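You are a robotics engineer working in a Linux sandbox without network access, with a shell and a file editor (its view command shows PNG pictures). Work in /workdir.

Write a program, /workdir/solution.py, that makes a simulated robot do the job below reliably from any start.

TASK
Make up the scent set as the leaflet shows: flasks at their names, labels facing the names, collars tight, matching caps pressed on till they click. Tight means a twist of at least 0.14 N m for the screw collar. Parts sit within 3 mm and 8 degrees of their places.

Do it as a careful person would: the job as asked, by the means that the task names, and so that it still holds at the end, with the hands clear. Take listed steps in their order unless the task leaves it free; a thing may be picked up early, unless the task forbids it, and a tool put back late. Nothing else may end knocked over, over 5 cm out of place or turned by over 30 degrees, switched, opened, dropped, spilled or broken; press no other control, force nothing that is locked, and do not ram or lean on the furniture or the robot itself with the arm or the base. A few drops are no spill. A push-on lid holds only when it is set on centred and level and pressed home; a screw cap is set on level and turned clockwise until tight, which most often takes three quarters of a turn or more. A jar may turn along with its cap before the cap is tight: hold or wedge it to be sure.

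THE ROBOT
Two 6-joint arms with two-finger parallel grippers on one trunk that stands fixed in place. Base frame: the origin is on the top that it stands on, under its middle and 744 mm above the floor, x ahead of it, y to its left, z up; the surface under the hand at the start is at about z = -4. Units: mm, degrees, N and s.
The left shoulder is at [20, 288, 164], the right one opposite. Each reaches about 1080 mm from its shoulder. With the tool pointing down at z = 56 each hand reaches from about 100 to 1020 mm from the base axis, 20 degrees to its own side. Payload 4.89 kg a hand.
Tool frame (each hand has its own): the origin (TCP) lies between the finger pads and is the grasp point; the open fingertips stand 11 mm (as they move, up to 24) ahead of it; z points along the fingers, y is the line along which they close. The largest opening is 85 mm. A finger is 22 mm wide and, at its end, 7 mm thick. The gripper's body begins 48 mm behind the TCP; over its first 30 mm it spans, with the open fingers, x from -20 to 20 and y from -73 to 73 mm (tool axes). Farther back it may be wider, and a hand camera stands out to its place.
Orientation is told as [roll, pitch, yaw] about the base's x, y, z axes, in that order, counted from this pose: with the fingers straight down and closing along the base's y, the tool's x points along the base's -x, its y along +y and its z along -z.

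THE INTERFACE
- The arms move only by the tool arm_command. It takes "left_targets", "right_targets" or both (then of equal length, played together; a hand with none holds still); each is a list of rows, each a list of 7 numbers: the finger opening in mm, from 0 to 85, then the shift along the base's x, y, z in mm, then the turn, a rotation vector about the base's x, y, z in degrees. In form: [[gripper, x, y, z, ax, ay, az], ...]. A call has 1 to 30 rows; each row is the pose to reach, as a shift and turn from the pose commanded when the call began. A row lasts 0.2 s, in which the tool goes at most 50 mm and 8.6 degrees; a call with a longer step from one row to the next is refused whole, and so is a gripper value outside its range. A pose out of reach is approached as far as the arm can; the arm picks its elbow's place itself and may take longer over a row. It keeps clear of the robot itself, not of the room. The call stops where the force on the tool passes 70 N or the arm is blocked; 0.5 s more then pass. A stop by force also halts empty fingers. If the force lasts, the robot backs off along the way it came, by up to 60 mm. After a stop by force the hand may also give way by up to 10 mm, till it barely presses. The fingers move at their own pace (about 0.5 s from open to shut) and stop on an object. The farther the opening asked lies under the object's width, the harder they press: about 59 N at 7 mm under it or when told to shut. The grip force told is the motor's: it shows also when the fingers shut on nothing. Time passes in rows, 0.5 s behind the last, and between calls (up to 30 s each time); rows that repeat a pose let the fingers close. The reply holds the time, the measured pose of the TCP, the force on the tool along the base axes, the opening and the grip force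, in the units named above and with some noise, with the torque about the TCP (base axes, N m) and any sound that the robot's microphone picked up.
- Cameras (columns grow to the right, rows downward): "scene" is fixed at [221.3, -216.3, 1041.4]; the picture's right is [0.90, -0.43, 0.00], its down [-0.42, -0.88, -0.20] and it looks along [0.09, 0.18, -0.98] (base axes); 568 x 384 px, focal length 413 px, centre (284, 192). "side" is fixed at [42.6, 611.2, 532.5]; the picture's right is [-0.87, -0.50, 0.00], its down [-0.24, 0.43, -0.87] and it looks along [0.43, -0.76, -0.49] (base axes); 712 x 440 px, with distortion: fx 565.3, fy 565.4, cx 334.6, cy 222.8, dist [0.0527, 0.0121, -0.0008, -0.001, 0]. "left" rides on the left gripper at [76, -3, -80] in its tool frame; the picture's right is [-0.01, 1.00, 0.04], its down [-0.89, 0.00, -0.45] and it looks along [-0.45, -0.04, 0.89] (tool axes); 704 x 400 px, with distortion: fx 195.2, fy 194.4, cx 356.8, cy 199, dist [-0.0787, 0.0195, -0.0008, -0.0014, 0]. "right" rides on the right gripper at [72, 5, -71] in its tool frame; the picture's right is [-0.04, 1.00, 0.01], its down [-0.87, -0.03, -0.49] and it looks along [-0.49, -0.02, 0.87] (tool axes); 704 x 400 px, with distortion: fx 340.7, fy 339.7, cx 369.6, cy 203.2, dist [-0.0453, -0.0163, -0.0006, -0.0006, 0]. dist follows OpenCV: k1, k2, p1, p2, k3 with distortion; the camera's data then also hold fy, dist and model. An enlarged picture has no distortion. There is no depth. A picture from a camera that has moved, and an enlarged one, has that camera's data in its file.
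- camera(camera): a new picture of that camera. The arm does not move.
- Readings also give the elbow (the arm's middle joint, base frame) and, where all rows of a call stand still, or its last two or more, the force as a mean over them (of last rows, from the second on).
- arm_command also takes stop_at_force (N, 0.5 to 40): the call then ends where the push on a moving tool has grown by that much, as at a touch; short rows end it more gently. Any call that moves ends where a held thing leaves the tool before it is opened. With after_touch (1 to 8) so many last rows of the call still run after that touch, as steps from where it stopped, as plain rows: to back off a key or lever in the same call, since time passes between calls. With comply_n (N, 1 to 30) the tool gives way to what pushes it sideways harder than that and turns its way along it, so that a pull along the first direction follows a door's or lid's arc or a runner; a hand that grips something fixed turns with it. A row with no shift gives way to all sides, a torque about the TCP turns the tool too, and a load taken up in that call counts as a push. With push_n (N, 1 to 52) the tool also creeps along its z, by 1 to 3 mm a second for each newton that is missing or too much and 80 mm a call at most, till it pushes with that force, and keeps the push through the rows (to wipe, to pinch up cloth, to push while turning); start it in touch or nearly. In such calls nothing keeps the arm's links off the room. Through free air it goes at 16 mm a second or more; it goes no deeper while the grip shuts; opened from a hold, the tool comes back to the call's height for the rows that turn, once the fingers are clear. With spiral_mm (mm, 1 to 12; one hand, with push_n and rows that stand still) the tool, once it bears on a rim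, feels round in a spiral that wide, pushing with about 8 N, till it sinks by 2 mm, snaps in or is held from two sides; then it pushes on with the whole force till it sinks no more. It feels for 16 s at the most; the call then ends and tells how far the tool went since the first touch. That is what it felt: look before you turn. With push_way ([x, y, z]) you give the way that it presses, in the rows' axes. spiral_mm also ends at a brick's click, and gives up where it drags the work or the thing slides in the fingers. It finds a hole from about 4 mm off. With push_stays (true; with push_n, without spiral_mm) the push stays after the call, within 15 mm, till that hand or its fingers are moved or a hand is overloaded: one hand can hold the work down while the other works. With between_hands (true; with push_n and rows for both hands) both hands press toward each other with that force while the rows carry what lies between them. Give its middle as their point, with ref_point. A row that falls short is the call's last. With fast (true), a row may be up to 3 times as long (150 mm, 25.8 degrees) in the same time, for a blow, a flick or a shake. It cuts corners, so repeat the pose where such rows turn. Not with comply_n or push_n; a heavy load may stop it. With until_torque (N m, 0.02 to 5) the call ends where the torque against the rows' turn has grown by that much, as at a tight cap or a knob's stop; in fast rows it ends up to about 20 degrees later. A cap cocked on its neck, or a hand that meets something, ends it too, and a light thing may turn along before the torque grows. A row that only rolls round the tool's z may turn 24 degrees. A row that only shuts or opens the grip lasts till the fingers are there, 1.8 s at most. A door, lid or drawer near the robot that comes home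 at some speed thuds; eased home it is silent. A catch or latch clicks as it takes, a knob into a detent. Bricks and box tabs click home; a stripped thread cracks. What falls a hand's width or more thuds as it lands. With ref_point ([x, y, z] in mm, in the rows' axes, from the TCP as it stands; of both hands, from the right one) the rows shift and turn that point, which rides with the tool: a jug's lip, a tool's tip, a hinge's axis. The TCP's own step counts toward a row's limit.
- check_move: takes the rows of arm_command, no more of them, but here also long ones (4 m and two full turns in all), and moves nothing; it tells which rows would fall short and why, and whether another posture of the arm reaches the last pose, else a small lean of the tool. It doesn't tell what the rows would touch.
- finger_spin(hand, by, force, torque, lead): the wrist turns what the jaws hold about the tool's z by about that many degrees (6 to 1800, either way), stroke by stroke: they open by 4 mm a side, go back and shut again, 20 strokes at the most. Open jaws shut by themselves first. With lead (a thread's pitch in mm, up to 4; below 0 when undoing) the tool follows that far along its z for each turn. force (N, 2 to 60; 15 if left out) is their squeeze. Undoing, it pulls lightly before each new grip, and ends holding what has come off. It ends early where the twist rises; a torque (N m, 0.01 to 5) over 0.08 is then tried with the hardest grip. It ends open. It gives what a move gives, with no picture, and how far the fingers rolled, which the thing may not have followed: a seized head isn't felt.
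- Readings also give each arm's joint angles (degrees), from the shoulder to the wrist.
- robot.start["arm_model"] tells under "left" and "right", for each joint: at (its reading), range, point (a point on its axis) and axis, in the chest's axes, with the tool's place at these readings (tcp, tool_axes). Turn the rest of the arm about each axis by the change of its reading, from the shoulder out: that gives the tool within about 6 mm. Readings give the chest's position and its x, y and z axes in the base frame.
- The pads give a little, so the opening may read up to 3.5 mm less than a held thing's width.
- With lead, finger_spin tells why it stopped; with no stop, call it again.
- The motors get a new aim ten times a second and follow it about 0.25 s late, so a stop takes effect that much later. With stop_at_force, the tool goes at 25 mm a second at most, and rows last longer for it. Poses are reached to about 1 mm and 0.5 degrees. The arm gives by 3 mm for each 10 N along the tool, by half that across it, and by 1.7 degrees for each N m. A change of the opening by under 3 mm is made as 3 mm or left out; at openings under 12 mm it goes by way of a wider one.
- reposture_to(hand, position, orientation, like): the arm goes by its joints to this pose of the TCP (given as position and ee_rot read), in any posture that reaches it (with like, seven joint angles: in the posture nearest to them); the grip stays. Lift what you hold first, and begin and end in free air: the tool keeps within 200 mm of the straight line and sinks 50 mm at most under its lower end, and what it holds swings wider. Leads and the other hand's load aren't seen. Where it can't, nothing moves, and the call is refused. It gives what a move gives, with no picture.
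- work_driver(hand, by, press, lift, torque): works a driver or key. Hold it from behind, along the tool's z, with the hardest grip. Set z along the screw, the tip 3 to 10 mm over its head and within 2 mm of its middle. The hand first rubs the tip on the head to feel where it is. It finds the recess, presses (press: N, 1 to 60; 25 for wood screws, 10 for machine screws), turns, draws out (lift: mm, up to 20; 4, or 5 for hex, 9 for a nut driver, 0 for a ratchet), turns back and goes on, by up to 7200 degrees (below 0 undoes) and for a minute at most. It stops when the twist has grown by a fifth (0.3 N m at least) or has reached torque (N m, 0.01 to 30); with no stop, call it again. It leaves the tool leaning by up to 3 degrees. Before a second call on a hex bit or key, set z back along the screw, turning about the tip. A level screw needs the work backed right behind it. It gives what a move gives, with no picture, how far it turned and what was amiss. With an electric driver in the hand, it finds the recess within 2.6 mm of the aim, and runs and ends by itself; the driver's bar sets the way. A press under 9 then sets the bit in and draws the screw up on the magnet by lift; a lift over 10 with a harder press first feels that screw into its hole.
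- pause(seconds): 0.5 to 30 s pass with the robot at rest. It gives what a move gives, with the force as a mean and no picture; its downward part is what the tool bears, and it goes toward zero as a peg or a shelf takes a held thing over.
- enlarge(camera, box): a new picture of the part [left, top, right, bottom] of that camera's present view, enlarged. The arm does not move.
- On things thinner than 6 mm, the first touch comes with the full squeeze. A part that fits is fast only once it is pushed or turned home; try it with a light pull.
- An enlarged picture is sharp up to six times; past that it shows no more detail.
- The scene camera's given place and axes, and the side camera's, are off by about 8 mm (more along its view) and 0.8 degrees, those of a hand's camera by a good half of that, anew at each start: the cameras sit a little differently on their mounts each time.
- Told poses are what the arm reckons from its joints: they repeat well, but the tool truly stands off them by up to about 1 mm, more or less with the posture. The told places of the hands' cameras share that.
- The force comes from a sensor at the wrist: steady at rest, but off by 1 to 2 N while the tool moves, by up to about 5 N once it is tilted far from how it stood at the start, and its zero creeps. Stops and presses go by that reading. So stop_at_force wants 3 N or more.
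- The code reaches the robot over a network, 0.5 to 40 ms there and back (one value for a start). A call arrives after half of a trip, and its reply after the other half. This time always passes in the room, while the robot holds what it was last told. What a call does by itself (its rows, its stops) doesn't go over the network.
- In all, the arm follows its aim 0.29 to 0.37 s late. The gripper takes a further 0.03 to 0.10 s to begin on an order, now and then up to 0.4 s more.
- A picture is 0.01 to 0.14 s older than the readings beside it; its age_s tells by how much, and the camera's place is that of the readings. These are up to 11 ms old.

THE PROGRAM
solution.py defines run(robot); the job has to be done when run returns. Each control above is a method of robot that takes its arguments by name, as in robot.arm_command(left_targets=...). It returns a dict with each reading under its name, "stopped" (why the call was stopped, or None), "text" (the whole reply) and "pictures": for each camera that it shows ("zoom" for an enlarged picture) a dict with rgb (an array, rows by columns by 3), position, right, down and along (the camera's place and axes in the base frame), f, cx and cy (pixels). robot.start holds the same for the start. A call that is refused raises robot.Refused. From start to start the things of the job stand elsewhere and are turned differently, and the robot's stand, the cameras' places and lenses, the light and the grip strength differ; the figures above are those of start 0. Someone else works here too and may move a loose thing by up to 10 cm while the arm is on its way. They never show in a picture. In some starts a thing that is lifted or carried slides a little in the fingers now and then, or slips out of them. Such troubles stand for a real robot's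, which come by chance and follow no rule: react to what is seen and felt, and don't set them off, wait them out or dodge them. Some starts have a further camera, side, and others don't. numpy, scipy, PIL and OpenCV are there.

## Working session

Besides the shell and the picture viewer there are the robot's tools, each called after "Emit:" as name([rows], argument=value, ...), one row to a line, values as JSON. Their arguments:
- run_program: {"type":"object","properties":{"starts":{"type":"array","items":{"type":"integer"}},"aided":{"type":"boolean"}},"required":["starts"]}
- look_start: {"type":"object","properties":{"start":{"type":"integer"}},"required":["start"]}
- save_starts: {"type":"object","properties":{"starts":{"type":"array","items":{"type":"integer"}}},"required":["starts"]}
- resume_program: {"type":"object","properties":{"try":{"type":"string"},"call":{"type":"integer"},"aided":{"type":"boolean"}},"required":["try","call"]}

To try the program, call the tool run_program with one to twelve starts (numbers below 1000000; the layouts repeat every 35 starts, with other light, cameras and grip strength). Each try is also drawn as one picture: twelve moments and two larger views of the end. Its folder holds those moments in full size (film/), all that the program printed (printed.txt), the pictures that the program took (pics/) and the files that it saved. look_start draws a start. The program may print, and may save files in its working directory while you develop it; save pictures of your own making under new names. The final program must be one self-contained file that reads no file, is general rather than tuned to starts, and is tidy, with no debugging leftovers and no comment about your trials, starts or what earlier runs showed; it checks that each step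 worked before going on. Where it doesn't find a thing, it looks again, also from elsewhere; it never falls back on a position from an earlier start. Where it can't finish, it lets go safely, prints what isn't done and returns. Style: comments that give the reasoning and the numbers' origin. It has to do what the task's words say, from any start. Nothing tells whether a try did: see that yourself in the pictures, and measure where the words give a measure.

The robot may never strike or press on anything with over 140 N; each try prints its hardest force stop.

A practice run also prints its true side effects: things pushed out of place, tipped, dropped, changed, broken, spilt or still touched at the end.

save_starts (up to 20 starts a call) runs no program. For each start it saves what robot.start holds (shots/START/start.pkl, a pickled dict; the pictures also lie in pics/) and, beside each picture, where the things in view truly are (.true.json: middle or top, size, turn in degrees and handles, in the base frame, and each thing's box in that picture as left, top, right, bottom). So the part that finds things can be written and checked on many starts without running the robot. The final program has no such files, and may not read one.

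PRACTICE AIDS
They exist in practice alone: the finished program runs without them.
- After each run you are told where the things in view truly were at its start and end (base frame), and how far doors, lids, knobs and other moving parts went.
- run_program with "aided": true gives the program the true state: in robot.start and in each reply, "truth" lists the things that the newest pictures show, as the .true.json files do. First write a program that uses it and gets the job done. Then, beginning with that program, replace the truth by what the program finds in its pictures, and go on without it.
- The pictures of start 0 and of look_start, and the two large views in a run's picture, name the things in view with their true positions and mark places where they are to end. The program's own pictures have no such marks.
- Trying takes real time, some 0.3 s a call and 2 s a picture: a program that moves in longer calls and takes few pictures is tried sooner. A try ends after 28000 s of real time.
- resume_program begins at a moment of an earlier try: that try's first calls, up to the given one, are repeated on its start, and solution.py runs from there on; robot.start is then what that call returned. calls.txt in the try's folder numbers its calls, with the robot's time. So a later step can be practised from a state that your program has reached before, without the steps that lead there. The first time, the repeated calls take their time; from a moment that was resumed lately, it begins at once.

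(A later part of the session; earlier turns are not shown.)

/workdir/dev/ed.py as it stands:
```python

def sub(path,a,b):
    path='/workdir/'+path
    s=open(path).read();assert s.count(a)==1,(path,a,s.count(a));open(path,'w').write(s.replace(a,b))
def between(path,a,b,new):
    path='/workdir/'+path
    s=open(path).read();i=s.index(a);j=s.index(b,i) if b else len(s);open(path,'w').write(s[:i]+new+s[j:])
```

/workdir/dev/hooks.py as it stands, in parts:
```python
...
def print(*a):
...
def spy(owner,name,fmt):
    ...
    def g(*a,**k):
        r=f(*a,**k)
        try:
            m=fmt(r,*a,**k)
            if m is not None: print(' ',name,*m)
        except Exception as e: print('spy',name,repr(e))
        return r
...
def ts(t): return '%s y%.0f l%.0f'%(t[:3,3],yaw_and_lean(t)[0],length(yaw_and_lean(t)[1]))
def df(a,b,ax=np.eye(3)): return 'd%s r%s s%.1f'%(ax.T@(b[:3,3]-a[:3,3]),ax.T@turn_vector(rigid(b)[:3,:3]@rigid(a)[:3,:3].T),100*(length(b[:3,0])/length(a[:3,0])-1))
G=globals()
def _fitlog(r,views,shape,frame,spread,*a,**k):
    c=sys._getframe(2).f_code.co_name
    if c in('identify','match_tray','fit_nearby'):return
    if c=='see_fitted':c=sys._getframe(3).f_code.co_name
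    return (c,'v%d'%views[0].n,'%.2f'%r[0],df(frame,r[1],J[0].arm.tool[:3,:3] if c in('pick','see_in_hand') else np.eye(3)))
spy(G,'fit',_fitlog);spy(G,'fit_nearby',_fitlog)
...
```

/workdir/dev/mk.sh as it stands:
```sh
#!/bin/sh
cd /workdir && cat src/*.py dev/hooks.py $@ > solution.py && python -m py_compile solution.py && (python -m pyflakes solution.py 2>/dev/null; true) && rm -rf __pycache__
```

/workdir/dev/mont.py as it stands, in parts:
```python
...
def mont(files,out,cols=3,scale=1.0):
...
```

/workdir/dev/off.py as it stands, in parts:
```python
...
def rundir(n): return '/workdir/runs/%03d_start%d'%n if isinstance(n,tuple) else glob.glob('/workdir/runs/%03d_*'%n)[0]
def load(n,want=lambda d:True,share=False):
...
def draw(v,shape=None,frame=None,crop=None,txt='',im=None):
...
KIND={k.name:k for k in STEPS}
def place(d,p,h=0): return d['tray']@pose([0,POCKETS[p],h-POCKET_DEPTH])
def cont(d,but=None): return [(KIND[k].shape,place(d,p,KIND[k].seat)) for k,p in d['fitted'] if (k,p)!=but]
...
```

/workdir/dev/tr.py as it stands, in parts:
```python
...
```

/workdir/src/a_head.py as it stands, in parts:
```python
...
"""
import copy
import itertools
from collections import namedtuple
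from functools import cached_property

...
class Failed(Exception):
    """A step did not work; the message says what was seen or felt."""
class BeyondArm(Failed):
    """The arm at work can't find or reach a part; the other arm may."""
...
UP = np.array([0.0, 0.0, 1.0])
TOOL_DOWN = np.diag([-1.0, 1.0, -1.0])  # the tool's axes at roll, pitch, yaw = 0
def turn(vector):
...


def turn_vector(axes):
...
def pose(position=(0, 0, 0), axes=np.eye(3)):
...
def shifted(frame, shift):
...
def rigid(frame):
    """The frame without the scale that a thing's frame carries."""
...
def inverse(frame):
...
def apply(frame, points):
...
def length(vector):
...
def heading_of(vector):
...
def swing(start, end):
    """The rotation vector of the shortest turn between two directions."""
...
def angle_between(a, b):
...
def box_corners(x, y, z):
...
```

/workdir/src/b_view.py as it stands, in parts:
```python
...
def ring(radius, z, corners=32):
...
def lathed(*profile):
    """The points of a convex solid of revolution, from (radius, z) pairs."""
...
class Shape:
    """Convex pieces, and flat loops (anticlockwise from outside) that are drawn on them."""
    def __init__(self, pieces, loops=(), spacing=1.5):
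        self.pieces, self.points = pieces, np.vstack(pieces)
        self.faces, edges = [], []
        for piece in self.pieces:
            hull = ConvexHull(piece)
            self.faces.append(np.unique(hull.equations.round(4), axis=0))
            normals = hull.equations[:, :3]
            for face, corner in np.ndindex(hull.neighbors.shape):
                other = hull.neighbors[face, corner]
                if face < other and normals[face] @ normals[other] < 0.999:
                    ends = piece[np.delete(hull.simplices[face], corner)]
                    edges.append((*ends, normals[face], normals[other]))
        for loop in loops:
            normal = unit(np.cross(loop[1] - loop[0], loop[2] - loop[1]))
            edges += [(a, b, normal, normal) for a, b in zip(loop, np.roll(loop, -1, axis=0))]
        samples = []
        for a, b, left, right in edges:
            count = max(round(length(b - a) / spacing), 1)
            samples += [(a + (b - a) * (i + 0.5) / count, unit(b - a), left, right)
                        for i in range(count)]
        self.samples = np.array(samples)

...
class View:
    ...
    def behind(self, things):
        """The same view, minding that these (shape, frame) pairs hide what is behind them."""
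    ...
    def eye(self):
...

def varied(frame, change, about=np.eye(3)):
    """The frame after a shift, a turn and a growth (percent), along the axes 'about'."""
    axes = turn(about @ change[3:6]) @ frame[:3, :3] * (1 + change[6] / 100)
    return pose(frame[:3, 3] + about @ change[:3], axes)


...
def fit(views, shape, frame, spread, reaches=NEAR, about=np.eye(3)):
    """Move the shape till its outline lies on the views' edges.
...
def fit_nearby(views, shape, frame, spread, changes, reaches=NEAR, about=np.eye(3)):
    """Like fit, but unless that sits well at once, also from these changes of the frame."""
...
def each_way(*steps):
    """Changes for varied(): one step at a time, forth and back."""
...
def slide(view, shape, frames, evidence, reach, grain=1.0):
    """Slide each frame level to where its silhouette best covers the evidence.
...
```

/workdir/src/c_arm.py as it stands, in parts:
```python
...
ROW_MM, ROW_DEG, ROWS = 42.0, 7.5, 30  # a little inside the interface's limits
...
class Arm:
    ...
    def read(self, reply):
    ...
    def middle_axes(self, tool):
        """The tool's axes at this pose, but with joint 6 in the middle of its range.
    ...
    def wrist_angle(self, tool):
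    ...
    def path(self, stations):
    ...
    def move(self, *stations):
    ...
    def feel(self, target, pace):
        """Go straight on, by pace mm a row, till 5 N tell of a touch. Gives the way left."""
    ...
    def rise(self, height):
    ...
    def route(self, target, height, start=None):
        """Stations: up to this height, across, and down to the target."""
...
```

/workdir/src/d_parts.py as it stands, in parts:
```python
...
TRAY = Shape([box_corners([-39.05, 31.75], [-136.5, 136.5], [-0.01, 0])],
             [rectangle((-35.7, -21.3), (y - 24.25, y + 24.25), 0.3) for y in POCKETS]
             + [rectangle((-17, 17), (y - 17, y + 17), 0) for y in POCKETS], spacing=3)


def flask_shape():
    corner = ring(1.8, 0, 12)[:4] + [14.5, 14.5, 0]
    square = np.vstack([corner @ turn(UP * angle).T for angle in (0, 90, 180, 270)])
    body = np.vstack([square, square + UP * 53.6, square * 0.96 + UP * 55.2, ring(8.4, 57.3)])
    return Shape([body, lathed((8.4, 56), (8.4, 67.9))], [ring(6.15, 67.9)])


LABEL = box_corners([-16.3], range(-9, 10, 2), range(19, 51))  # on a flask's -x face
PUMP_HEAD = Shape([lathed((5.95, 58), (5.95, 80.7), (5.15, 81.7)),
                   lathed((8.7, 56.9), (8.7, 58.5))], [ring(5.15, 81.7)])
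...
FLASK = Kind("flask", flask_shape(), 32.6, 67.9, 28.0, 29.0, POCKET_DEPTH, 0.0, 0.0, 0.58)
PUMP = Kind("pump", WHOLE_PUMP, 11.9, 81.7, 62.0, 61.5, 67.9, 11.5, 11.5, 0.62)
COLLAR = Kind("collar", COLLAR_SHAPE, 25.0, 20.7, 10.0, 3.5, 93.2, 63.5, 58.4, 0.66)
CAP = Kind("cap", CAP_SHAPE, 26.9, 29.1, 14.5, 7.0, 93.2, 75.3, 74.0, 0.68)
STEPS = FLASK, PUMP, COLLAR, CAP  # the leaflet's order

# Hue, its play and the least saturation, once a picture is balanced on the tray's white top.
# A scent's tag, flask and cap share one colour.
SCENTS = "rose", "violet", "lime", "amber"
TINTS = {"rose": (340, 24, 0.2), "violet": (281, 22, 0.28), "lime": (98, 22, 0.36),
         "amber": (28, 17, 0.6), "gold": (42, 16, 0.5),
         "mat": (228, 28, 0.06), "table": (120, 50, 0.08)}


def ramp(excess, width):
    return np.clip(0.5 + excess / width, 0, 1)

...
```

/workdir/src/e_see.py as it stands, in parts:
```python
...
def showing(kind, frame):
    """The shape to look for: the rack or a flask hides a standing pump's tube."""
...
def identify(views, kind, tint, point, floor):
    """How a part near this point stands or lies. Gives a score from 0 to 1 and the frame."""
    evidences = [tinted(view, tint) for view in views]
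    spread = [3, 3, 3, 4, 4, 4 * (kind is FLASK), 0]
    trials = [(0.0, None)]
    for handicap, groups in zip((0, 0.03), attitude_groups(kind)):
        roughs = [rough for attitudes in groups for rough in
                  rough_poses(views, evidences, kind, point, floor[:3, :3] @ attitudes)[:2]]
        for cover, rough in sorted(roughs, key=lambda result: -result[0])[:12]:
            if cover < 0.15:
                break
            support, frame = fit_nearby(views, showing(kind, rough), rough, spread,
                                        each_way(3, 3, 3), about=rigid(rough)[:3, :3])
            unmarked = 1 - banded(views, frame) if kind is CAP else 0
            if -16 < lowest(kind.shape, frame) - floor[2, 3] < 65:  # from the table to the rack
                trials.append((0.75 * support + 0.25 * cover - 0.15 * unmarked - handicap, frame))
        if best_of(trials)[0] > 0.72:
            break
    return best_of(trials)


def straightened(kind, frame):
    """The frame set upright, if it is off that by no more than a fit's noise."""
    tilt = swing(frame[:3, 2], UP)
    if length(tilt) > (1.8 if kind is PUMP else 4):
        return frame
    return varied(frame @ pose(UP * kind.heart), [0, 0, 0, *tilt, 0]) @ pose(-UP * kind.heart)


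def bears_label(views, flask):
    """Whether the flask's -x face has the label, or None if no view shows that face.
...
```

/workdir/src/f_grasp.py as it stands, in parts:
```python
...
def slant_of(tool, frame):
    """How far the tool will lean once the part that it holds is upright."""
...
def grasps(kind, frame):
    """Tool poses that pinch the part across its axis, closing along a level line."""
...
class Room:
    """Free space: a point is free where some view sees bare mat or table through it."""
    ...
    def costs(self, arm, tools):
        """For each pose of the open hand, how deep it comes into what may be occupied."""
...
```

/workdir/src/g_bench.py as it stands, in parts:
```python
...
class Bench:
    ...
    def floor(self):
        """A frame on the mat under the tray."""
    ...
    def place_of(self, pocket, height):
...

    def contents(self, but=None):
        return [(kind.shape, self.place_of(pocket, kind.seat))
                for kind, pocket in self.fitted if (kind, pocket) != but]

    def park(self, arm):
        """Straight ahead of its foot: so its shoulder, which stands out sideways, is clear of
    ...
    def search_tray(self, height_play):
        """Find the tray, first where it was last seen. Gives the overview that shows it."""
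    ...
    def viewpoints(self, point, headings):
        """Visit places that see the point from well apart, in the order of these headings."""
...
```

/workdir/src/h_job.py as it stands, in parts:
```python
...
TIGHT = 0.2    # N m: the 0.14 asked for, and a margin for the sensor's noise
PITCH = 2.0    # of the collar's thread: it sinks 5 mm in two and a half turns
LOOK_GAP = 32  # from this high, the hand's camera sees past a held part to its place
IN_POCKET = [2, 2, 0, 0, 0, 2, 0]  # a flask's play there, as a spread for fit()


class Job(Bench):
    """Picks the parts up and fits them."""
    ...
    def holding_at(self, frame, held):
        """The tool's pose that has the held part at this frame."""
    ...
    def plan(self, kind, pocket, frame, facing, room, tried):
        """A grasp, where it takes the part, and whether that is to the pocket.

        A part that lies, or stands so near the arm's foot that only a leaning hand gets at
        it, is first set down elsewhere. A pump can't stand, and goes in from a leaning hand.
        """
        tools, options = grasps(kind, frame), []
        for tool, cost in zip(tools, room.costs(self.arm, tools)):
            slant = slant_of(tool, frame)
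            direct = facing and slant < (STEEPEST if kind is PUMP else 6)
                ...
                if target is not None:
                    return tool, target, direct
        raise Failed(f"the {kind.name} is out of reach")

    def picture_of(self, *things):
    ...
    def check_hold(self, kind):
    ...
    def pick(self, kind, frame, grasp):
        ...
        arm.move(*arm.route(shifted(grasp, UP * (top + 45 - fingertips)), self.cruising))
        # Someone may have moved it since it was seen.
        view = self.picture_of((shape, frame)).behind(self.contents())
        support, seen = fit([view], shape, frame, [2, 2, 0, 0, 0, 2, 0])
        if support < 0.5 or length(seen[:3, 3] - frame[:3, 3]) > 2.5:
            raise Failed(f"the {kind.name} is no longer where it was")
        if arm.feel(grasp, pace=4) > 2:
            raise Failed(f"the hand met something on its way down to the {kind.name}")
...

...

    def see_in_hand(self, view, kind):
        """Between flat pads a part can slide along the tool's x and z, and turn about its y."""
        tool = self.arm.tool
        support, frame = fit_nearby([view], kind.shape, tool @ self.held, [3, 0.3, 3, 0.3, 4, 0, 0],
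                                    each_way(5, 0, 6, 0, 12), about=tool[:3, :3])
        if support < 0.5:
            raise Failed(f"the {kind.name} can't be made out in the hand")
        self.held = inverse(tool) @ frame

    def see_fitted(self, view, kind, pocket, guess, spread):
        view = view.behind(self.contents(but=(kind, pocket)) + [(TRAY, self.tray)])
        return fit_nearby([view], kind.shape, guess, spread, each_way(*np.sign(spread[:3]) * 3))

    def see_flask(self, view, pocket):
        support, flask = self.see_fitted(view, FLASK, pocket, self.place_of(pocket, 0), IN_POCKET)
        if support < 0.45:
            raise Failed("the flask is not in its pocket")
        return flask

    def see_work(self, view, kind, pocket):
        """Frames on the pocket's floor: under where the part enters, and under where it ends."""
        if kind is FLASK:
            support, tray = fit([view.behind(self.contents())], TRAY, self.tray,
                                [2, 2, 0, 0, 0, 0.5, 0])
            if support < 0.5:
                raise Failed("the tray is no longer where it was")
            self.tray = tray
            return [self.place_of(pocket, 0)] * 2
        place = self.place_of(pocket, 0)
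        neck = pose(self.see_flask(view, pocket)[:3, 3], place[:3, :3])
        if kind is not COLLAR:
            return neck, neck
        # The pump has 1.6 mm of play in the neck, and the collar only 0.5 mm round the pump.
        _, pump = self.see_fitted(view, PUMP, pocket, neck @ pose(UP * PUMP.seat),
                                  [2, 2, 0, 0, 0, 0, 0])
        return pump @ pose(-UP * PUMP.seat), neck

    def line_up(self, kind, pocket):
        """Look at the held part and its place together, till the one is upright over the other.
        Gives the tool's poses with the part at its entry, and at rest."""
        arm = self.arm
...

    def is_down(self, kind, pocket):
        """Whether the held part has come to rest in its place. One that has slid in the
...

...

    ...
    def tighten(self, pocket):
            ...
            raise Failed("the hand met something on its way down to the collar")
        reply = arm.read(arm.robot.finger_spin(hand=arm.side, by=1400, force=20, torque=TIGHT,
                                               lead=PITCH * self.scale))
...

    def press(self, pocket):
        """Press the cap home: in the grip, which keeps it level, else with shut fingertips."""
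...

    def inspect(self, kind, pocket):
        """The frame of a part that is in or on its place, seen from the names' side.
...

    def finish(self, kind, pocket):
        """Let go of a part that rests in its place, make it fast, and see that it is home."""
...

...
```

View /workdir/dev/m1.png

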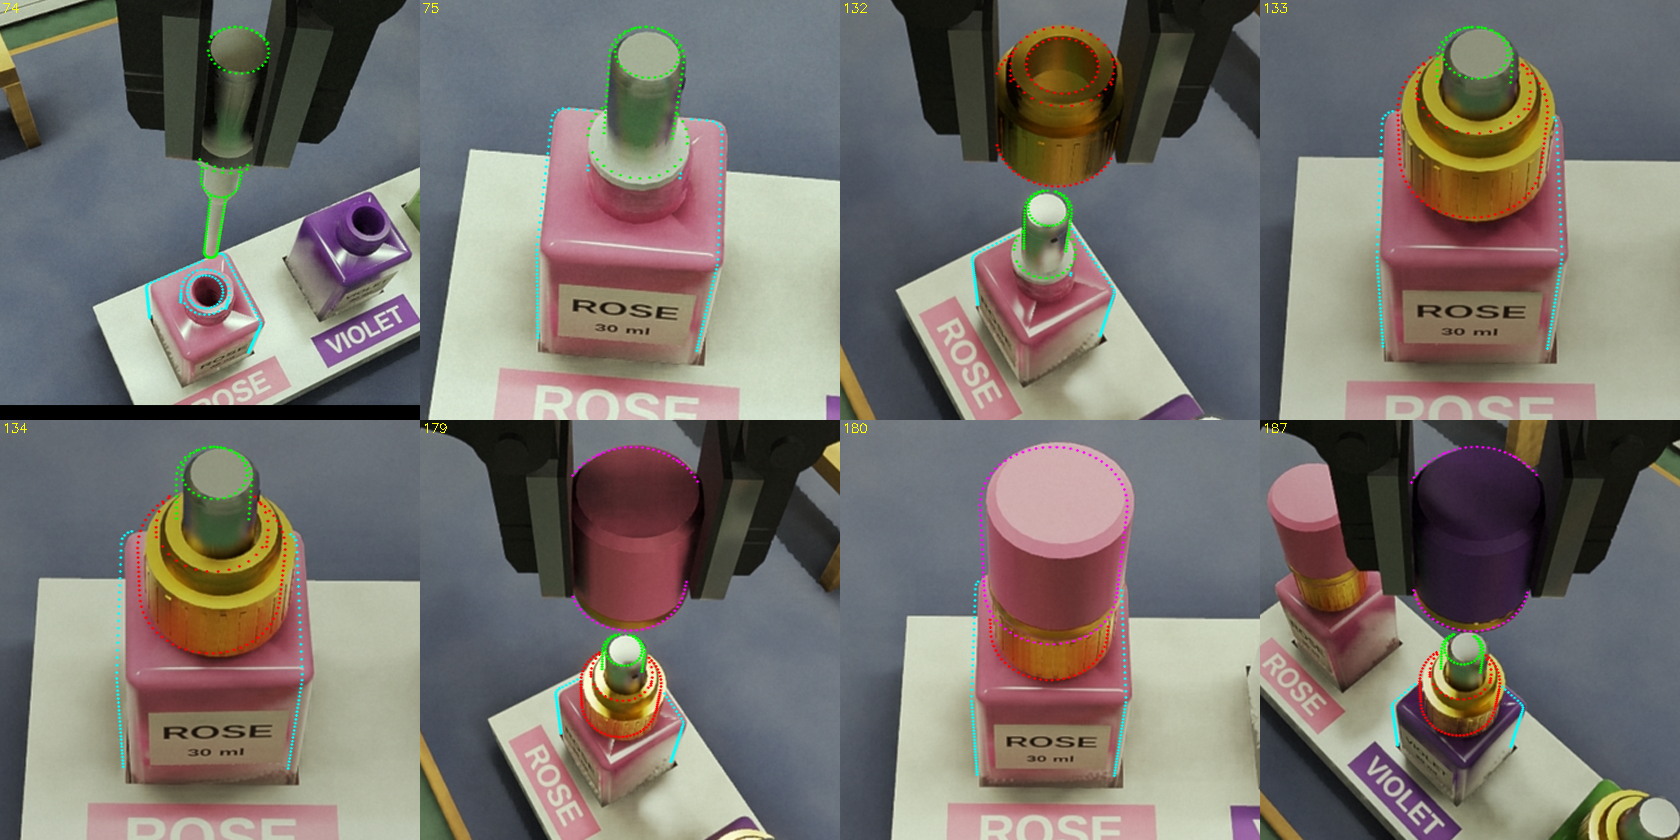

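```bash
cd /workdir && python - <<'E'
exec(open('dev/ed.py').read())
sub('src/a_head.py','import copy\n','import contextlib\nimport copy\n')
sub('src/a_head.py','from functools import cached_property','from functools import cache, cached_property')
sub('src/b_view.py',"self.pieces, self.points = pieces, np.vstack(pieces)","self.pieces, self.loops, self.points = pieces, loops, np.vstack(pieces)")
between('src/b_view.py','def varied(','NEAR =','''def varied(frame, change, about=None):
    """The frame after a shift, a turn and a growth (percent). They are told in the pose
    'about', or else along the base's axes from the frame's origin."""
    about = pose(frame[:3, 3]) if about is None else rigid(about)
    step = pose(change[:3], turn(change[3:6]) * (1 + change[6] / 100))
    return about @ step @ inverse(about) @ frame


''')
s=open('src/b_view.py').read().replace('about=np.eye(3))','about=None)');open('src/b_view.py','w').write(s)
sub('src/e_see.py',"each_way(3, 3, 3), about=rigid(rough)[:3, :3])","each_way(3, 3, 3), about=rough @ pose(UP * kind.heart))")
sub('src/e_see.py',"    return varied(frame @ pose(UP * kind.heart), [0, 0, 0, *tilt, 0]) @ pose(-UP * kind.heart)","    return varied(frame, [0, 0, 0, *tilt, 0], pose(apply(frame, UP * kind.heart)))")
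sub('src/d_parts.py',"""# the leaflet's order

""","""# the leaflet's order


@cache
def stack_under(kind):
    \"\"\"The parts that come before this one, put together, as one shape in the flask's frame.\"\"\"
    parts = STEPS[:STEPS.index(kind)]
    return Shape([piece + UP * part.seat for part in parts for piece in part.shape.pieces],
                 [loop + UP * part.seat for part in parts for loop in part.shape.loops])


""")
E
cat > dev/c15.py <<'E'
exec(open('/workdir/dev/off.py').read())
np.set_printoptions(precision=1,floatmode='fixed',sign=' ')
R={}
for s in (14,0,27,5,10):
  for v in load((14,s),lambda d:d['tag'] in('line_up','inspect')):
    d=v.d;fit_=d['fitted']
    if v.tag=='inspect': k,p=fit_[-1];k=KIND[k];part=place(d,p,k.seat)
    else: k=STEPS[len(fit_)//4];p=len(fit_)%4;part=v.arm.tool@d['held']
    if k is FLASK: continue
    w=v.behind([(k.shape,part)])
    st,tray=fit([w.behind(cont(d))],TRAY,d['tray'],[2,2,0,0,0,.5,0]);old=place(d,p);d['tray']=tray;pl=place(d,p)
    A=turn(UP*heading_of(pl[:3,3]-v.eye)).T
    others=[t for t,(kk,q) in zip(cont(d),fit_) if q!=p]+[(TRAY,tray)]
    ss,f=fit_nearby([w.behind(others)],stack_under(k),pl,[2,2,0,0,0,2,0],each_way(3,3))
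    sf,g=fit_nearby([w.behind(cont(d,('flask',p))+[(TRAY,tray)])],FLASK.shape,pl,[2,2,0,0,0,2,0],each_way(3,3))
    o='%2d %3d tray %.2f %s stack %.2f %s flask %.2f %s'%(s,v.n,st,(A@(pl-old)[:3,3])[:2],ss,(A@(f-pl)[:3,3])[:2],sf,(A@(g-pl)[:3,3])[:2])
    if v.tag=='inspect':
        sp,h=fit_nearby([v.behind(others+[(stack_under(k),f)])],k.shape,f@pose(UP*(k.seat+k.touch)/2),[0,0,3,0,0,0,0],each_way(0,0,3))
        o+=' part %.2f dz %.1f'%(sp,h[2,3]-place(d,p,k.seat)[2,3])
    R.setdefault((v.tag,k.name),[]).append(o)
for k,r in R.items():
    print(k);print('\n'.join(r[::2 if len(r)>12 else 1]))
E
python dev/c15.py; grep -h "see_in_hand" runs/014_start27/log.txt | cut -c1-120;  grep -h "left the\|flask:\|pump:" runs/014_start*/log.txt | cut -c1-200
```

```text
('line_up', 'pump')
14  74 tray 0.97 [-0.0 -1.0] stack 0.83 [ 1.0 -0.4] flask 0.83 [ 1.0 -0.4]
14  94 tray 0.98 [-0.1 -0.2] stack 0.94 [ 0.1  0.1] flask 0.94 [ 0.1  0.1]
 0  71 tray 0.97 [-0.1 -0.4] stack 0.86 [ 0.6 -0.4] flask 0.86 [ 0.6 -0.4]
 0  87 tray 0.93 [-0.1 -0.2] stack 0.91 [ 0.1 -0.1] flask 0.91 [ 0.1 -0.1]
27  82 tray 0.92 [ 0.3 -0.6] stack 0.76 [ 0.8  0.2] flask 0.76 [ 0.8  0.2]
27  98 tray 0.99 [ 0.0 -0.4] stack 0.89 [ 0.4 -0.3] flask 0.89 [ 0.4 -0.3]
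 5  73 tray 0.99 [-0.6 -1.8] stack 0.77 [ 1.3 -0.1] flask 0.77 [ 1.3 -0.1]
 5  89 tray 0.97 [ 0.7 -0.0] stack 0.85 [ 0.6  0.1] flask 0.85 [ 0.6  0.1]
10  68 tray 0.96 [-0.0 -0.6] stack 0.86 [ 0.8  0.2] flask 0.86 [ 0.8  0.2]
10  84 tray 0.98 [-0.5 -0.3] stack 0.76 [ 0.5 -0.4] flask 0.76 [ 0.5 -0.4]
('inspect', 'pump')
14  75 tray 0.97 [-0.2 -1.0] stack 0.86 [ 0.5  0.1] flask 0.87 [ 0.5  0.1] part 0.66 dz -1.5
14  95 tray 0.99 [ 0.0 -0.5] stack 0.89 [ 0.5  0.4] flask 0.89 [ 0.5  0.4] part 0.61 dz -1.3
 0  72 tray 1.00 [-0.6 -0.7] stack 0.90 [ 0.7  0.3] flask 0.92 [ 0.7  0.3] part 0.81 dz -0.0
 0  88 tray 0.99 [-0.3 -0.2] stack 0.90 [ 0.6 -0.5] flask 0.92 [ 0.6 -0.5] part 0.67 dz -0.2
27  83 tray 0.93 [-0.2 -0.9] stack 0.82 [ 0.9 -0.2] flask 0.84 [ 0.9  0.2] part 0.80 dz -0.6
27  99 tray 0.98 [-0.4 -0.3] stack 0.90 [ 0.5  0.3] flask 0.91 [ 0.4  0.3] part 0.72 dz -1.4
 5  74 tray 0.97 [-0.6 -1.0] stack 0.86 [ 1.3 -0.8] flask 0.88 [ 1.2 -0.8] part 0.93 dz 0.5
 5  90 tray 0.95 [-0.4 -0.7] stack 0.90 [ 1.0 -0.5] flask 0.92 [ 1.0 -0.5] part 0.86 dz -0.2
10  69 tray 0.99 [-0.4 -0.7] stack 0.86 [ 0.6  0.2] flask 0.86 [ 0.6  0.2] part 0.46 dz -1.5
10  85 tray 0.97 [-0.5 -0.5] stack 0.95 [ 0.7 -0.1] flask 0.95 [ 0.7 -0.1] part 0.78 dz -1.2
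('line_up', 'collar')
14 132 tray 0.97 [-1.2 -0.7] stack 0.77 [ 0.0  1.0] flask 0.74 [ 1.6  0.0]
14 145 tray 0.98 [-0.7 -0.8] stack 0.81 [ 1.4 -0.0] flask 0.80 [ 1.7 -0.3]
14 154 tray 0.95 [-0.1 -0.6] stack 0.63 [-0.0  1.1] flask 0.80 [ 0.9  0.2]
14 163 tray 1.00 [-0.0 -0.6] stack 0.83 [ 0.4 -0.1] flask 0.79 [ 0.9 -0.0]
 0 110 tray 0.95 [-0.8 -0.2] stack 0.74 [ 0.6 -0.3] flask 0.89 [ 1.0  0.1]
27 125 tray 0.99 [ 0.2  0.4] stack 0.88 [ 0.4  0.0] flask 0.90 [ 0.9  0.0]
 5 116 tray 0.99 [ 0.2 -0.0] stack 0.86 [ 1.4 -1.0] flask 0.80 [ 1.2 -0.9]
('inspect', 'collar')
14 133 tray 0.96 [-0.3 -1.1] stack 0.90 [-0.1  0.1] flask 0.89 [ 2.9  0.4] part 0.90 dz 4.9
14 134 tray 0.97 [-0.6 -1.3] stack 0.94 [ 0.4  0.1] flask 0.92 [ 1.0  0.0] part 0.91 dz -0.4
14 146 tray 0.97 [-0.0 -1.1] stack 0.90 [ 0.5  0.3] flask 0.85 [ 3.6  0.5] part 0.92 dz 4.9
14 147 tray 0.97 [-0.1 -1.0] stack 0.96 [ 1.0  0.0] flask 0.93 [ 0.9  0.1] part 0.84 dz -1.2
14 155 tray 1.00 [ 0.1 -0.8] stack 0.88 [-0.0  0.2] flask 0.89 [ 2.2  0.5] part 0.90 dz 4.6
14 156 tray 0.97 [-0.0 -0.7] stack 0.88 [ 0.6 -0.0] flask 0.87 [ 0.8  0.1] part 0.90 dz -0.6
14 164 tray 0.98 [ 0.1 -0.4] stack 0.86 [ 0.5  0.3] flask 0.85 [ 3.6  0.5] part 0.90 dz 4.2
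14 165 tray 1.00 [-0.0 -0.3] stack 0.85 [ 0.5 -0.0] flask 0.94 [ 0.7  0.1] part 0.90 dz -0.6
 0 111 tray 0.98 [-0.8 -0.5] stack 0.88 [ 1.1  0.1] flask 0.95 [ 1.2  0.3] part 0.91 dz 4.2
 0 112 tray 0.95 [-0.7 -0.4] stack 0.93 [ 0.2  0.1] flask 0.95 [ 1.0  0.1] part 0.92 dz 0.0
27 127 tray 0.99 [-0.4  0.4] stack 0.91 [ 0.6  0.3] flask 0.92 [ 0.8  0.1] part 0.91 dz 5.6
 5 117 tray 1.00 [ 0.3 -0.1] stack 0.88 [ 0.9 -0.3] flask 0.91 [ 1.3 -0.1] part 0.92 dz 5.3
('line_up', 'cap')
14 179 tray 0.95 [-0.8 -0.8] stack 0.82 [ 0.1 -0.3] flask 0.86 [ 1.2 -0.5]
14 187 tray 0.98 [-0.4 -0.8] stack 0.75 [ 0.1 -0.5] flask 0.72 [ 1.0 -0.4]
14 207 tray 0.99 [-0.5 -0.9] stack 0.77 [ 0.1 -0.4] flask 0.74 [ 1.0 -0.4]
14 221 tray 0.97 [ 0.1 -0.9] stack 0.77 [ 0.2 -0.4] flask 0.75 [ 1.2 -0.3]
('inspect', 'cap')
14 180 tray 0.98 [-0.1 -1.3] stack 0.84 [ 0.5  0.3] flask 0.85 [ 4.2  0.6] part 0.97 dz 1.0
14 188 tray 1.00 [ 0.2 -0.7] stack 0.84 [ 0.5  0.3] flask 0.89 [ 4.2  0.5] part 0.97 dz 0.8
14 208 tray 1.00 [ 0.1 -0.8] stack 0.86 [ 0.5  0.1] flask 0.92 [ 4.0  0.4] part 0.98 dz 0.7
14 222 tray 0.99 [ 0.2 -0.5] stack 0.94 [ 0.2  0.1] flask 0.93 [ 3.6  0.3] part 0.98 dz 0.8
  88   83   fit_nearby see_in_hand v27 0.90 d[ 0.0 -0.0  2.2] r[ 0.1 -0.6 -0.0] s0.0
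 165  150   fit_nearby see_in_hand v43 0.89 d[-1.3 -0.4  0.9] r[ 0.1 -0.4 -0.0] s0.0
 196  175   fit_nearby see_in_hand v51 0.89 d[-2.3 -0.1  1.2] r[-0.0 -0.7  0.0] s0.0
 269  253   fit_nearby see_in_hand v67 0.91 d[-1.3  0.1  0.7] r[ 0.1 -0.3 -0.0] s-0.0
 309  299   fit_nearby see_in_hand v82 0.83 d[0.1 0.2 1.1] r[0.1 1.3 0.0] s-0.0
 351  324   fit_nearby see_in_hand v90 0.89 d[-2.1  0.2  2.5] r[-0.0  0.2  0.0] s0.0
 387  349   fit_nearby see_in_hand v98 0.83 d[-1.9  0.3  2.1] r[-0.1  0.5 -0.0] s0.0
 420  374   fit_nearby see_in_hand v106 0.84 d[-0.9 -0.2  1.3] r[ 0.1  0.9 -0.0] s-0.0
 486  429   fit_nearby see_in_hand v125 0.96 d[-0.2  0.1  0.2] r[ 0.1  0.4 -0.0] s0.0
 492  433   fit_nearby see_in_hand v126 0.82 d[ 0.3 -0.2  0.6] r[-0.0  0.7 -0.0] s0.0
 211  196 amber flask: the flask is out of reach
```

```bash
cd /workdir && cat > dev/c16.py <<'E'
exec(open('/workdir/dev/off.py').read())
import re
sets=[]
for s in (14,0,27,5,10,2):
  for v in load((14,s),lambda d:d['tag']=='line_up' and len(d['fitted'])//4==1 or d['tag']=='inspect' and d['fitted'][-1][0]=='flask')[::2]:
    d=v.d;p=len(d['fitted'])%4 if v.tag=='line_up' else d['fitted'][-1][1]
    w=v.behind(([(PUMP.shape,v.arm.tool@d['held'])] if v.tag=='line_up' else [])+cont(d,('flask',p))+[(TRAY,d['tray'])])
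    sets.append(('tray',[w],fit([w],FLASK.shape,place(d,p),[2,2,0,0,0,2,0])[1],[2,2,0,0,0,2,0]))
  n=0
  for l in open(rundir((14,s))+'/log.txt'):
    m=re.search(r'identify flask (\w+) (\[.*?\]) \[(.*?)\] (\S+) \[(.*?)\] h(\S+) t(\S+)',l)
    if m and float(m[4])>.6 and float(m[7])<3 and len(eval(m[2]))==2 and n<3:
        ns=eval(m[2]);W=load((14,s),lambda d:d['n'] in ns);n+=1
        sets.append(('free',W,pose(np.array(m[5].split(),float),turn(UP*float(m[6]))*length(W[0].d['tray'][:3,0])),[2,2,2,0,0,2,0]))
def mk(w,r,z1,k,z2,rn,top):
    corner = ring(r, 0, 12)[:4] + [w-r, w-r, 0]
    square = np.vstack([corner @ turn(UP * angle).T for angle in (0, 90, 180, 270)])
    body = np.vstack([square, square + UP * z1, square * k + UP * z2, ring(8.4, 57.3)])
    return Shape([body, lathed((rn, 56), (rn, top))], [ring(6.15, top)])
def ev(x):
    S=mk(*x);r=[(t,fit(W,S,f,sp,(1.5,.8,.5))[0]) for t,W,f,sp in sets]
    return np.mean([a for t,a in r if t=='tray']),np.mean([a for t,a in r if t=='free'])
x=[16.3,1.8,53.6,.96,55.2,8.4,67.9];b=ev(x);print(x,b)
for it in range(2):
  for i,st in enumerate([.2,.5,.6,.015,.5,.2,.4]):
    for sg in(1,-1):
        ok=False
        while True:
            y=list(x);y[i]=round(y[i]+sg*st,3);e=ev(y)
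            if sum(e)>sum(b)+.002:x,b,ok=y,e,True
            else:break
        if ok:break
  print(x,b)
E
timeout 500 python dev/c16.py
```

```text
[16.3, 1.8, 53.6, 0.96, 55.2, 8.4, 67.9] (np.float32(0.8461667), np.float32(0.7641167))
[16.3, 2.3, 54.2, 0.96, 55.2, 8.2, 67.5] (np.float32(0.87928396), np.float32(0.81635857))
[16.3, 2.3, 54.2, 0.96, 55.2, 8.2, 67.5] (np.float32(0.87928396), np.float32(0.81635857))
```

```bash
cd /workdir && python - <<'E'
exec(open('dev/ed.py').read())
between('src/d_parts.py','def flask_shape','LABEL =','''def flask_shape():
    corner = ring(2.3, 0, 12)[:4] + [14, 14, 0]
    square = np.vstack([corner @ turn(UP * angle).T for angle in (0, 90, 180, 270)])
    body = np.vstack([square, square + UP * 54.2, square * 0.96 + UP * 55.2, ring(8.4, 57.3)])
    return Shape([body, lathed((8.2, 56), (8.2, 67.5))], [ring(6.15, 67.5)])


''')
sub('src/g_bench.py','''    def contents(self, but=None):
        return [(kind.shape, self.place_of(pocket, kind.seat))
                for kind, pocket in self.fitted if (kind, pocket) != but]
''','''    def contents(self, but=None):
        """The (shape, frame) pairs of what is in the tray, but for one pocket if that is given."""
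        return [(kind.shape, self.place_of(pocket, kind.seat))
                for kind, pocket in self.fitted if pocket != but]
''')
sub('src/h_job.py',"IN_POCKET = [2, 2, 0, 0, 0, 2, 0]  # a flask's play there, as a spread for fit()\n","")
sub('src/e_see.py','def straightened(','''def locate(view, name, shape, frame):
    """Where a thing stands that is known to a few millimetres, and to its height exactly."""
    support, frame = fit_nearby([view], shape, frame, [2, 2, 0, 0, 0, 1, 0], each_way(3, 3))
    if support < 0.5:
        raise Failed(f"the {name} is no longer where it was")
    return frame


def straightened(''')
between('src/h_job.py','    def see_in_hand','    def is_down','''    def see_in_hand(self, view, kind):
        """Between flat pads a part can turn about the closing line, and slide. One view hardly
        tells which way it has slid, so that is taken to be mainly downward."""
        tool = self.arm.tool
        pads = pose(apply(tool, [0, 0, 15]), turn(UP * heading_of(tool[:3, 1])))
        support, frame = fit_nearby([view], kind.shape, tool @ self.held,
                                    [0.3, 0.15, 4, 4, 0.3, 0, 0], each_way(0, 4, 6, 12), about=pads)
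        if support < 0.5:
            raise Failed(f"the {kind.name} can't be made out in the hand")
        self.held = inverse(tool) @ frame

    def see_pocket(self, view, pocket):
        """Place the tray anew, for it is loose. Gives the view, minding what hides the pocket's
        parts, and the frame of its floor."""
        self.tray = locate(view.behind(self.contents()), "tray", TRAY, self.tray)
        return view.behind(self.contents(pocket) + [(TRAY, self.tray)]), self.place_of(pocket, 0)

    def see_work(self, view, kind, pocket):
        """Frames on the pocket's floor: under where the part enters, and under where it ends."""
        view, place = self.see_pocket(view, pocket)
        if kind is FLASK:
            return place, place
        if kind is not COLLAR:
            return [locate(view, "flask", stack_under(kind), place)] * 2
        # The pump has 1.6 mm of play in the neck, and the collar only 0.5 mm round the pump.
        pump = locate(view, "pump", PUMP_HEAD, place @ pose(UP * PUMP.seat))
        neck = locate(view.behind([(PUMP_HEAD, pump)]), "flask", FLASK.shape, place)
        return pump @ pose(-UP * PUMP.seat), neck

    def line_up(self, kind, pocket):
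        """Look at the held part and its place together, till the one is upright over the other.
        Gives the tool's poses with the part at its entry, and at rest."""
        arm = self.arm
        for _ in range(4):
            self.check_hold(kind)
            view = self.picture_of((kind.shape, arm.tool @ self.held),
                                   (ROUND_POCKET, self.place_of(pocket, 0)))
            self.see_in_hand(view, kind)
            part = arm.tool @ self.held
            entry, rest = self.see_work(view.behind([(kind.shape, part)]), kind, pocket)
            axes = entry[:3, :3] if kind is FLASK else turn(swing(part[:3, 2], UP)) @ part[:3, :3]
            entry, rest = (self.holding_at(pose(apply(frame, UP * height), axes), self.held)
                           for frame, height in ((entry, kind.entry), (rest, kind.touch)))
            over = shifted(entry, UP * LOOK_GAP)
            if length(over[:3, 3] - arm.position) < 6 and angle_between(part[:3, 2], UP) < 4:
                return entry, rest
            arm.move(over)
        raise Failed(f"the {kind.name} does not come to hang over its place")

''')
sub('src/d_parts.py',"spacing=3)\n","spacing=3)\nROUND_POCKET = Shape([box_corners([-38, 38], [-38, 38], [0, 20])])  # what a close view takes in\n")
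between('src/h_job.py','        reply = arm.read(arm.robot.finger_spin','    def press','''        for _ in range(3):  # a call ends after about three turns, whether it is tight or not
            reply = arm.read(arm.robot.finger_spin(hand=arm.side, by=1400, force=20, torque=TIGHT,
                                                   lead=PITCH))
            if reply["stopped"]:
                break
        arm.aim = arm.tool
        arm.rise(50)
        if "rose to the torque" not in str(reply["stopped"]):
            raise Failed(f"the collar has not come tight: {reply['stopped'] or 'it turns freely'}")

''')
between('src/h_job.py','    def inspect','    def finish','''    def see_fitted(self, kind, pocket):
        """The frame of a part on its place, with its height measured against what is under it."""
        middle = pose(UP * (kind.touch + kind.seat) / 2)
        place = self.place_of(pocket, 0)
        view = self.picture_of((ROUND_POCKET, place), (kind.shape, place @ middle))
        view, base = self.see_pocket(view, pocket)
        if kind is not FLASK:
            base = locate(view.behind([(kind.shape, base @ middle)]), "flask", stack_under(kind), base)
        play, height = 1.5 * (kind in (FLASK, PUMP)), 3 * (kind is not FLASK)
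        support, frame = fit_nearby([view], showing(kind, base), base @ middle,
                                    [play, play, height, 0, 0, play, 0], each_way(0, 0, height))
        if support < 0.55:
            raise Failed(f"the {kind.name} is not seen in its place")
        if kind is FLASK and not bears_label([view], frame):
            raise Failed("the label is not seen to face the name")
        return frame

    def inspect(self, kind, pocket):
        """Look at a fitted part from the names' side. If it isn't there, it is loose again."""
        headings = heading_of(self.tray[:3, 0]) + np.array([0, 30, -30, 55, -55, 15, -15])
        trouble = Failed(f"the {kind.name} can't be got into view")
        for _ in range(2):
            middle = self.place_of(pocket, 55)[:3, 3]
            for _ in itertools.islice(self.viewpoints(middle, headings), 2):
                try:
                    return self.see_fitted(kind, pocket)
                except Failed as seen:
                    trouble = seen
            self.search_tray(height_play=0)
        self.fitted.remove((kind, pocket))
        self.origin = self.place_of(pocket, kind.touch)
        raise trouble

''')
sub('src/h_job.py','''        raise Failed(f"the {kind.name} is out of reach")''','''        raise BeyondArm(f"the {kind.name} is out of the {self.arm.side} arm's reach")''')
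between('src/h_job.py','        # Someone may have moved it','        if arm.feel(grasp','''        # Someone may have moved it since it was seen.
        view = self.picture_of((shape, frame)).behind(self.contents())
        if length((locate(view, kind.name, shape, frame) - frame)[:3, 3]) > 2.5:
            raise Failed(f"the {kind.name} has shifted")
''')
sub('dev/hooks.py',"    if c=='see_fitted':c=sys._getframe(3).f_code.co_name\n","    if c=='locate':\n        c=sys._getframe(2).f_locals['name']\n        if r[0]>.85 and length((r[1]-frame)[:3,3])<1.2:return\n")
sub('dev/hooks.py',"def df(a,b,ax=np.eye(3)): return 'd%s r%s s%.1f'%(ax.T@(b[:3,3]-a[:3,3]),ax.T@turn_vector(rigid(b)[:3,:3]@rigid(a)[:3,:3].T),100*(length(b[:3,0])/length(a[:3,0])-1))",
"""def df(a,b,ax=np.eye(3)):
    r=ax.T@turn_vector(rigid(b)[:3,:3]@rigid(a)[:3,:3].T);s=100*(length(b[:3,0])/length(a[:3,0])-1)
    return 'd%s'%(ax.T@(b[:3,3]-a[:3,3]))+(' r%s'%r if length(r)>.1 else '')+(' s%.1f'%s if abs(s)>.05 else '')""")
sub('dev/hooks.py',"print(' ',name,*m)","print(' ',*([] if name.startswith('fit') else [name]),*m)")
E
cat > dev/c17.py <<'E'
exec(open('/workdir/dev/off.py').read())
W=load((14,2),lambda d:d['n'] in (51,53));d=W[0].d;floor=d['tray']@pose(-UP*25)
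O=load((14,2),lambda d:d['tags'][0]=='survey' or d['n'] in(52,54))
sc,f=identify(W,FLASK,'amber',np.array([252,421,40.]),floor);print(sc,repr(f.round(3).tolist()))
room=Room(O,floor,FLASK,f);T=grasps(FLASK,f);a=W[0].arm
for t,c in zip(T,room.costs(a,T)): print(t[:3,3].round(),t[:3,2].round(2),'slant %.0f cost %.0f wrist %.0f r %.0f'%(slant_of(t,f),c,a.wrist_angle(t),length((apply(t,[0,0,-242])-a.foot)[:2])))
mont([draw(v,FLASK.shape,f) for v in W+O[-2:]],'dev/m1.png',2)
E
python dev/c17.py
```

```text
0.6789021397269519 [[-0.969, -0.009, 0.046, 246.578], [0.046, -0.009, 0.969, 416.816], [-0.008, 0.97, 0.009, 11.758], [0.0, 0.0, 0.0, 1.0]]
[248. 456.  24.] [ 0.01 -0.   -1.  ] slant 89 cost 6 wrist 32 r 190
[249. 461.  23.] [-0.   -0.26 -0.97] slant 74 cost 16 wrist 20 r 216
[248. 450.  23.] [ 0.02  0.26 -0.97] slant 104 cost 0 wrist 51 r 186
[249. 465.  23.] [-0.02 -0.5  -0.87] slant 59 cost 27 wrist 13 r 255
[248. 454.  23.] [ 0.03  0.5  -0.87] slant 119 cost 0 wrist 69 r 201
[249. 468.  22.] [-0.03 -0.69 -0.72] slant 45 cost 32 wrist 9 r 291
[248. 451.  22.] [ 0.04  0.69 -0.72] slant 133 cost 109 wrist 88 r 225
[249. 469.  20.] [-0.03 -0.84 -0.54] slant 32 cost 39 wrist 6 r 320
[248. 449.  20.] [ 0.04  0.84 -0.54] slant 146 cost 131 wrist 107 r 248
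[248. 456.  24.] [ 0.01 -0.   -1.  ] slant 89 cost 9 wrist -148 r 190
[248. 450.  23.] [ 0.02  0.26 -0.97] slant 104 cost 5 wrist -129 r 186
[249. 461.  23.] [-0.   -0.26 -0.97] slant 74 cost 17 wrist -160 r 216
[248. 454.  23.] [ 0.03  0.5  -0.87] slant 119 cost 0 wrist -111 r 201
[249. 465.  23.] [-0.02 -0.5  -0.87] slant 59 cost 30 wrist -167 r 255
[248. 451.  22.] [ 0.04  0.69 -0.72] slant 133 cost 0 wrist -92 r 225
[249. 468.  22.] [-0.03 -0.69 -0.72] slant 45 cost 137 wrist -171 r 291
[248. 449.  20.] [ 0.04  0.84 -0.54] slant 146 cost 0 wrist -73 r 248
[249. 469.  20.] [-0.03 -0.84 -0.54] slant 32 cost 147 wrist -174 r 320
```

```bash
cd /workdir && cat > dev/x.py <<'E'
def _run(robot):
    job=Job(robot)
    for arm in (job.left, job.right): job.park(arm)
    f=np.array([[-0.969, -0.009, 0.046, 246.578], [0.046, -0.009, 0.969, 416.816], [-0.008, 0.97, 0.009, 11.758], [0.0, 0.0, 0.0, 1.0]])
    def chk(arm,*st):
        rows = arm.rows(arm.path(st))
        picks = np.unique(np.linspace(0, len(rows) - 1, ROWS).round().astype(int))
        r=robot.check_move(**{f"{arm.side}_targets": [rows[i] for i in picks]})
        return len(picks),str(r.get(f"{arm.side} hand would fall short"))[:230]
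    for arm in (job.left,job.right):
        for t in grasps(FLASK,f):
            if abs(arm.wrist_angle(t))<(165 if arm is job.left else 90):
                print(arm.side,'slant %.0f wrist %.0f'%(slant_of(t,f),arm.wrist_angle(t)),*chk(arm,*arm.route(t,160)))
    for p in ([100,200,100],[150,300,100],[30,200,100]):
        t=pose(p,TOOL_DOWN);t=pose(p,job.right.middle_axes(t));print(p,*chk(job.right,*job.right.route(t,160)))
E
dev/mk.sh dev/x.py
```

```text
(no output)
```

Emit:
run_program(starts=[2], aided=true)

```text
start 2: the program ran to its end; ended at 4 s after 29 calls; force stops 0; side effects: none; picture: runs/015_start2/film.png
truly, at the start (base frame, mm): rose flask middle [383.0, 398.0, 40.0], turned 17.0 degrees; spray pump middle [439.0, 347.0, 50.0], turned 103.0 degrees; violet flask middle [252.0, 354.0, 40.0], turned -66.0 degrees; spray pump middle [437.0, 300.0, 50.0], turned -106.0 degrees; lime flask middle [344.0, 252.0, 40.0], turned -57.0 degrees; spray pump middle [436.0, 253.0, 50.0], turned -92.0 degrees; amber flask middle [248.0, 449.0, 12.0], turned 177.0 degrees; spray pump middle [434.0, 206.0, 50.0], turned 110.0 degrees; screw collar middle [248.0, -113.0, 17.0], turned -92.0 degrees; pink flask cap middle [397.0, -191.0, 21.0], turned 171.0 degrees; screw collar middle [432.0, -99.0, 17.0], turned -159.0 degrees; purple flask cap middle [385.0, -43.0, 21.0], turned -148.0 degrees; screw collar middle [350.0, -153.0, 17.0], turned -24.0 degrees; green flask cap middle [391.0, -267.0, 21.0], turned 101.0 degrees; screw collar middle [312.0, -176.0, 17.0], turned -92.0 degrees; orange flask cap middle [228.0, -207.0, 21.0], turned -37.0 degrees
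truly, at the end (base frame, mm): rose flask middle [383.0, 398.0, 40.0], turned 17.0 degrees; spray pump middle [439.0, 347.0, 50.0], turned 103.0 degrees; violet flask middle [252.0, 354.0, 40.0], turned -66.0 degrees; spray pump middle [437.0, 300.0, 50.0], turned -106.0 degrees; lime flask middle [344.0, 252.0, 40.0], turned -57.0 degrees; spray pump middle [436.0, 253.0, 50.0], turned -92.0 degrees; amber flask middle [248.0, 449.0, 12.0], turned 177.0 degrees; spray pump middle [434.0, 206.0, 50.0], turned 110.0 degrees; screw collar middle [248.0, -113.0, 17.0], turned -92.0 degrees; pink flask cap middle [397.0, -191.0, 21.0], turned 171.0 degrees; screw collar middle [432.0, -99.0, 17.0], turned -159.0 degrees; purple flask cap middle [385.0, -43.0, 21.0], turned -148.0 degrees; screw collar middle [350.0, -153.0, 17.0], turned -24.0 degrees; green flask cap middle [391.0, -267.0, 21.0], turned 101.0 degrees; screw collar middle [312.0, -176.0, 17.0], turned -92.0 degrees; orange flask cap middle [228.0, -207.0, 21.0], turned -37.0 degrees
```

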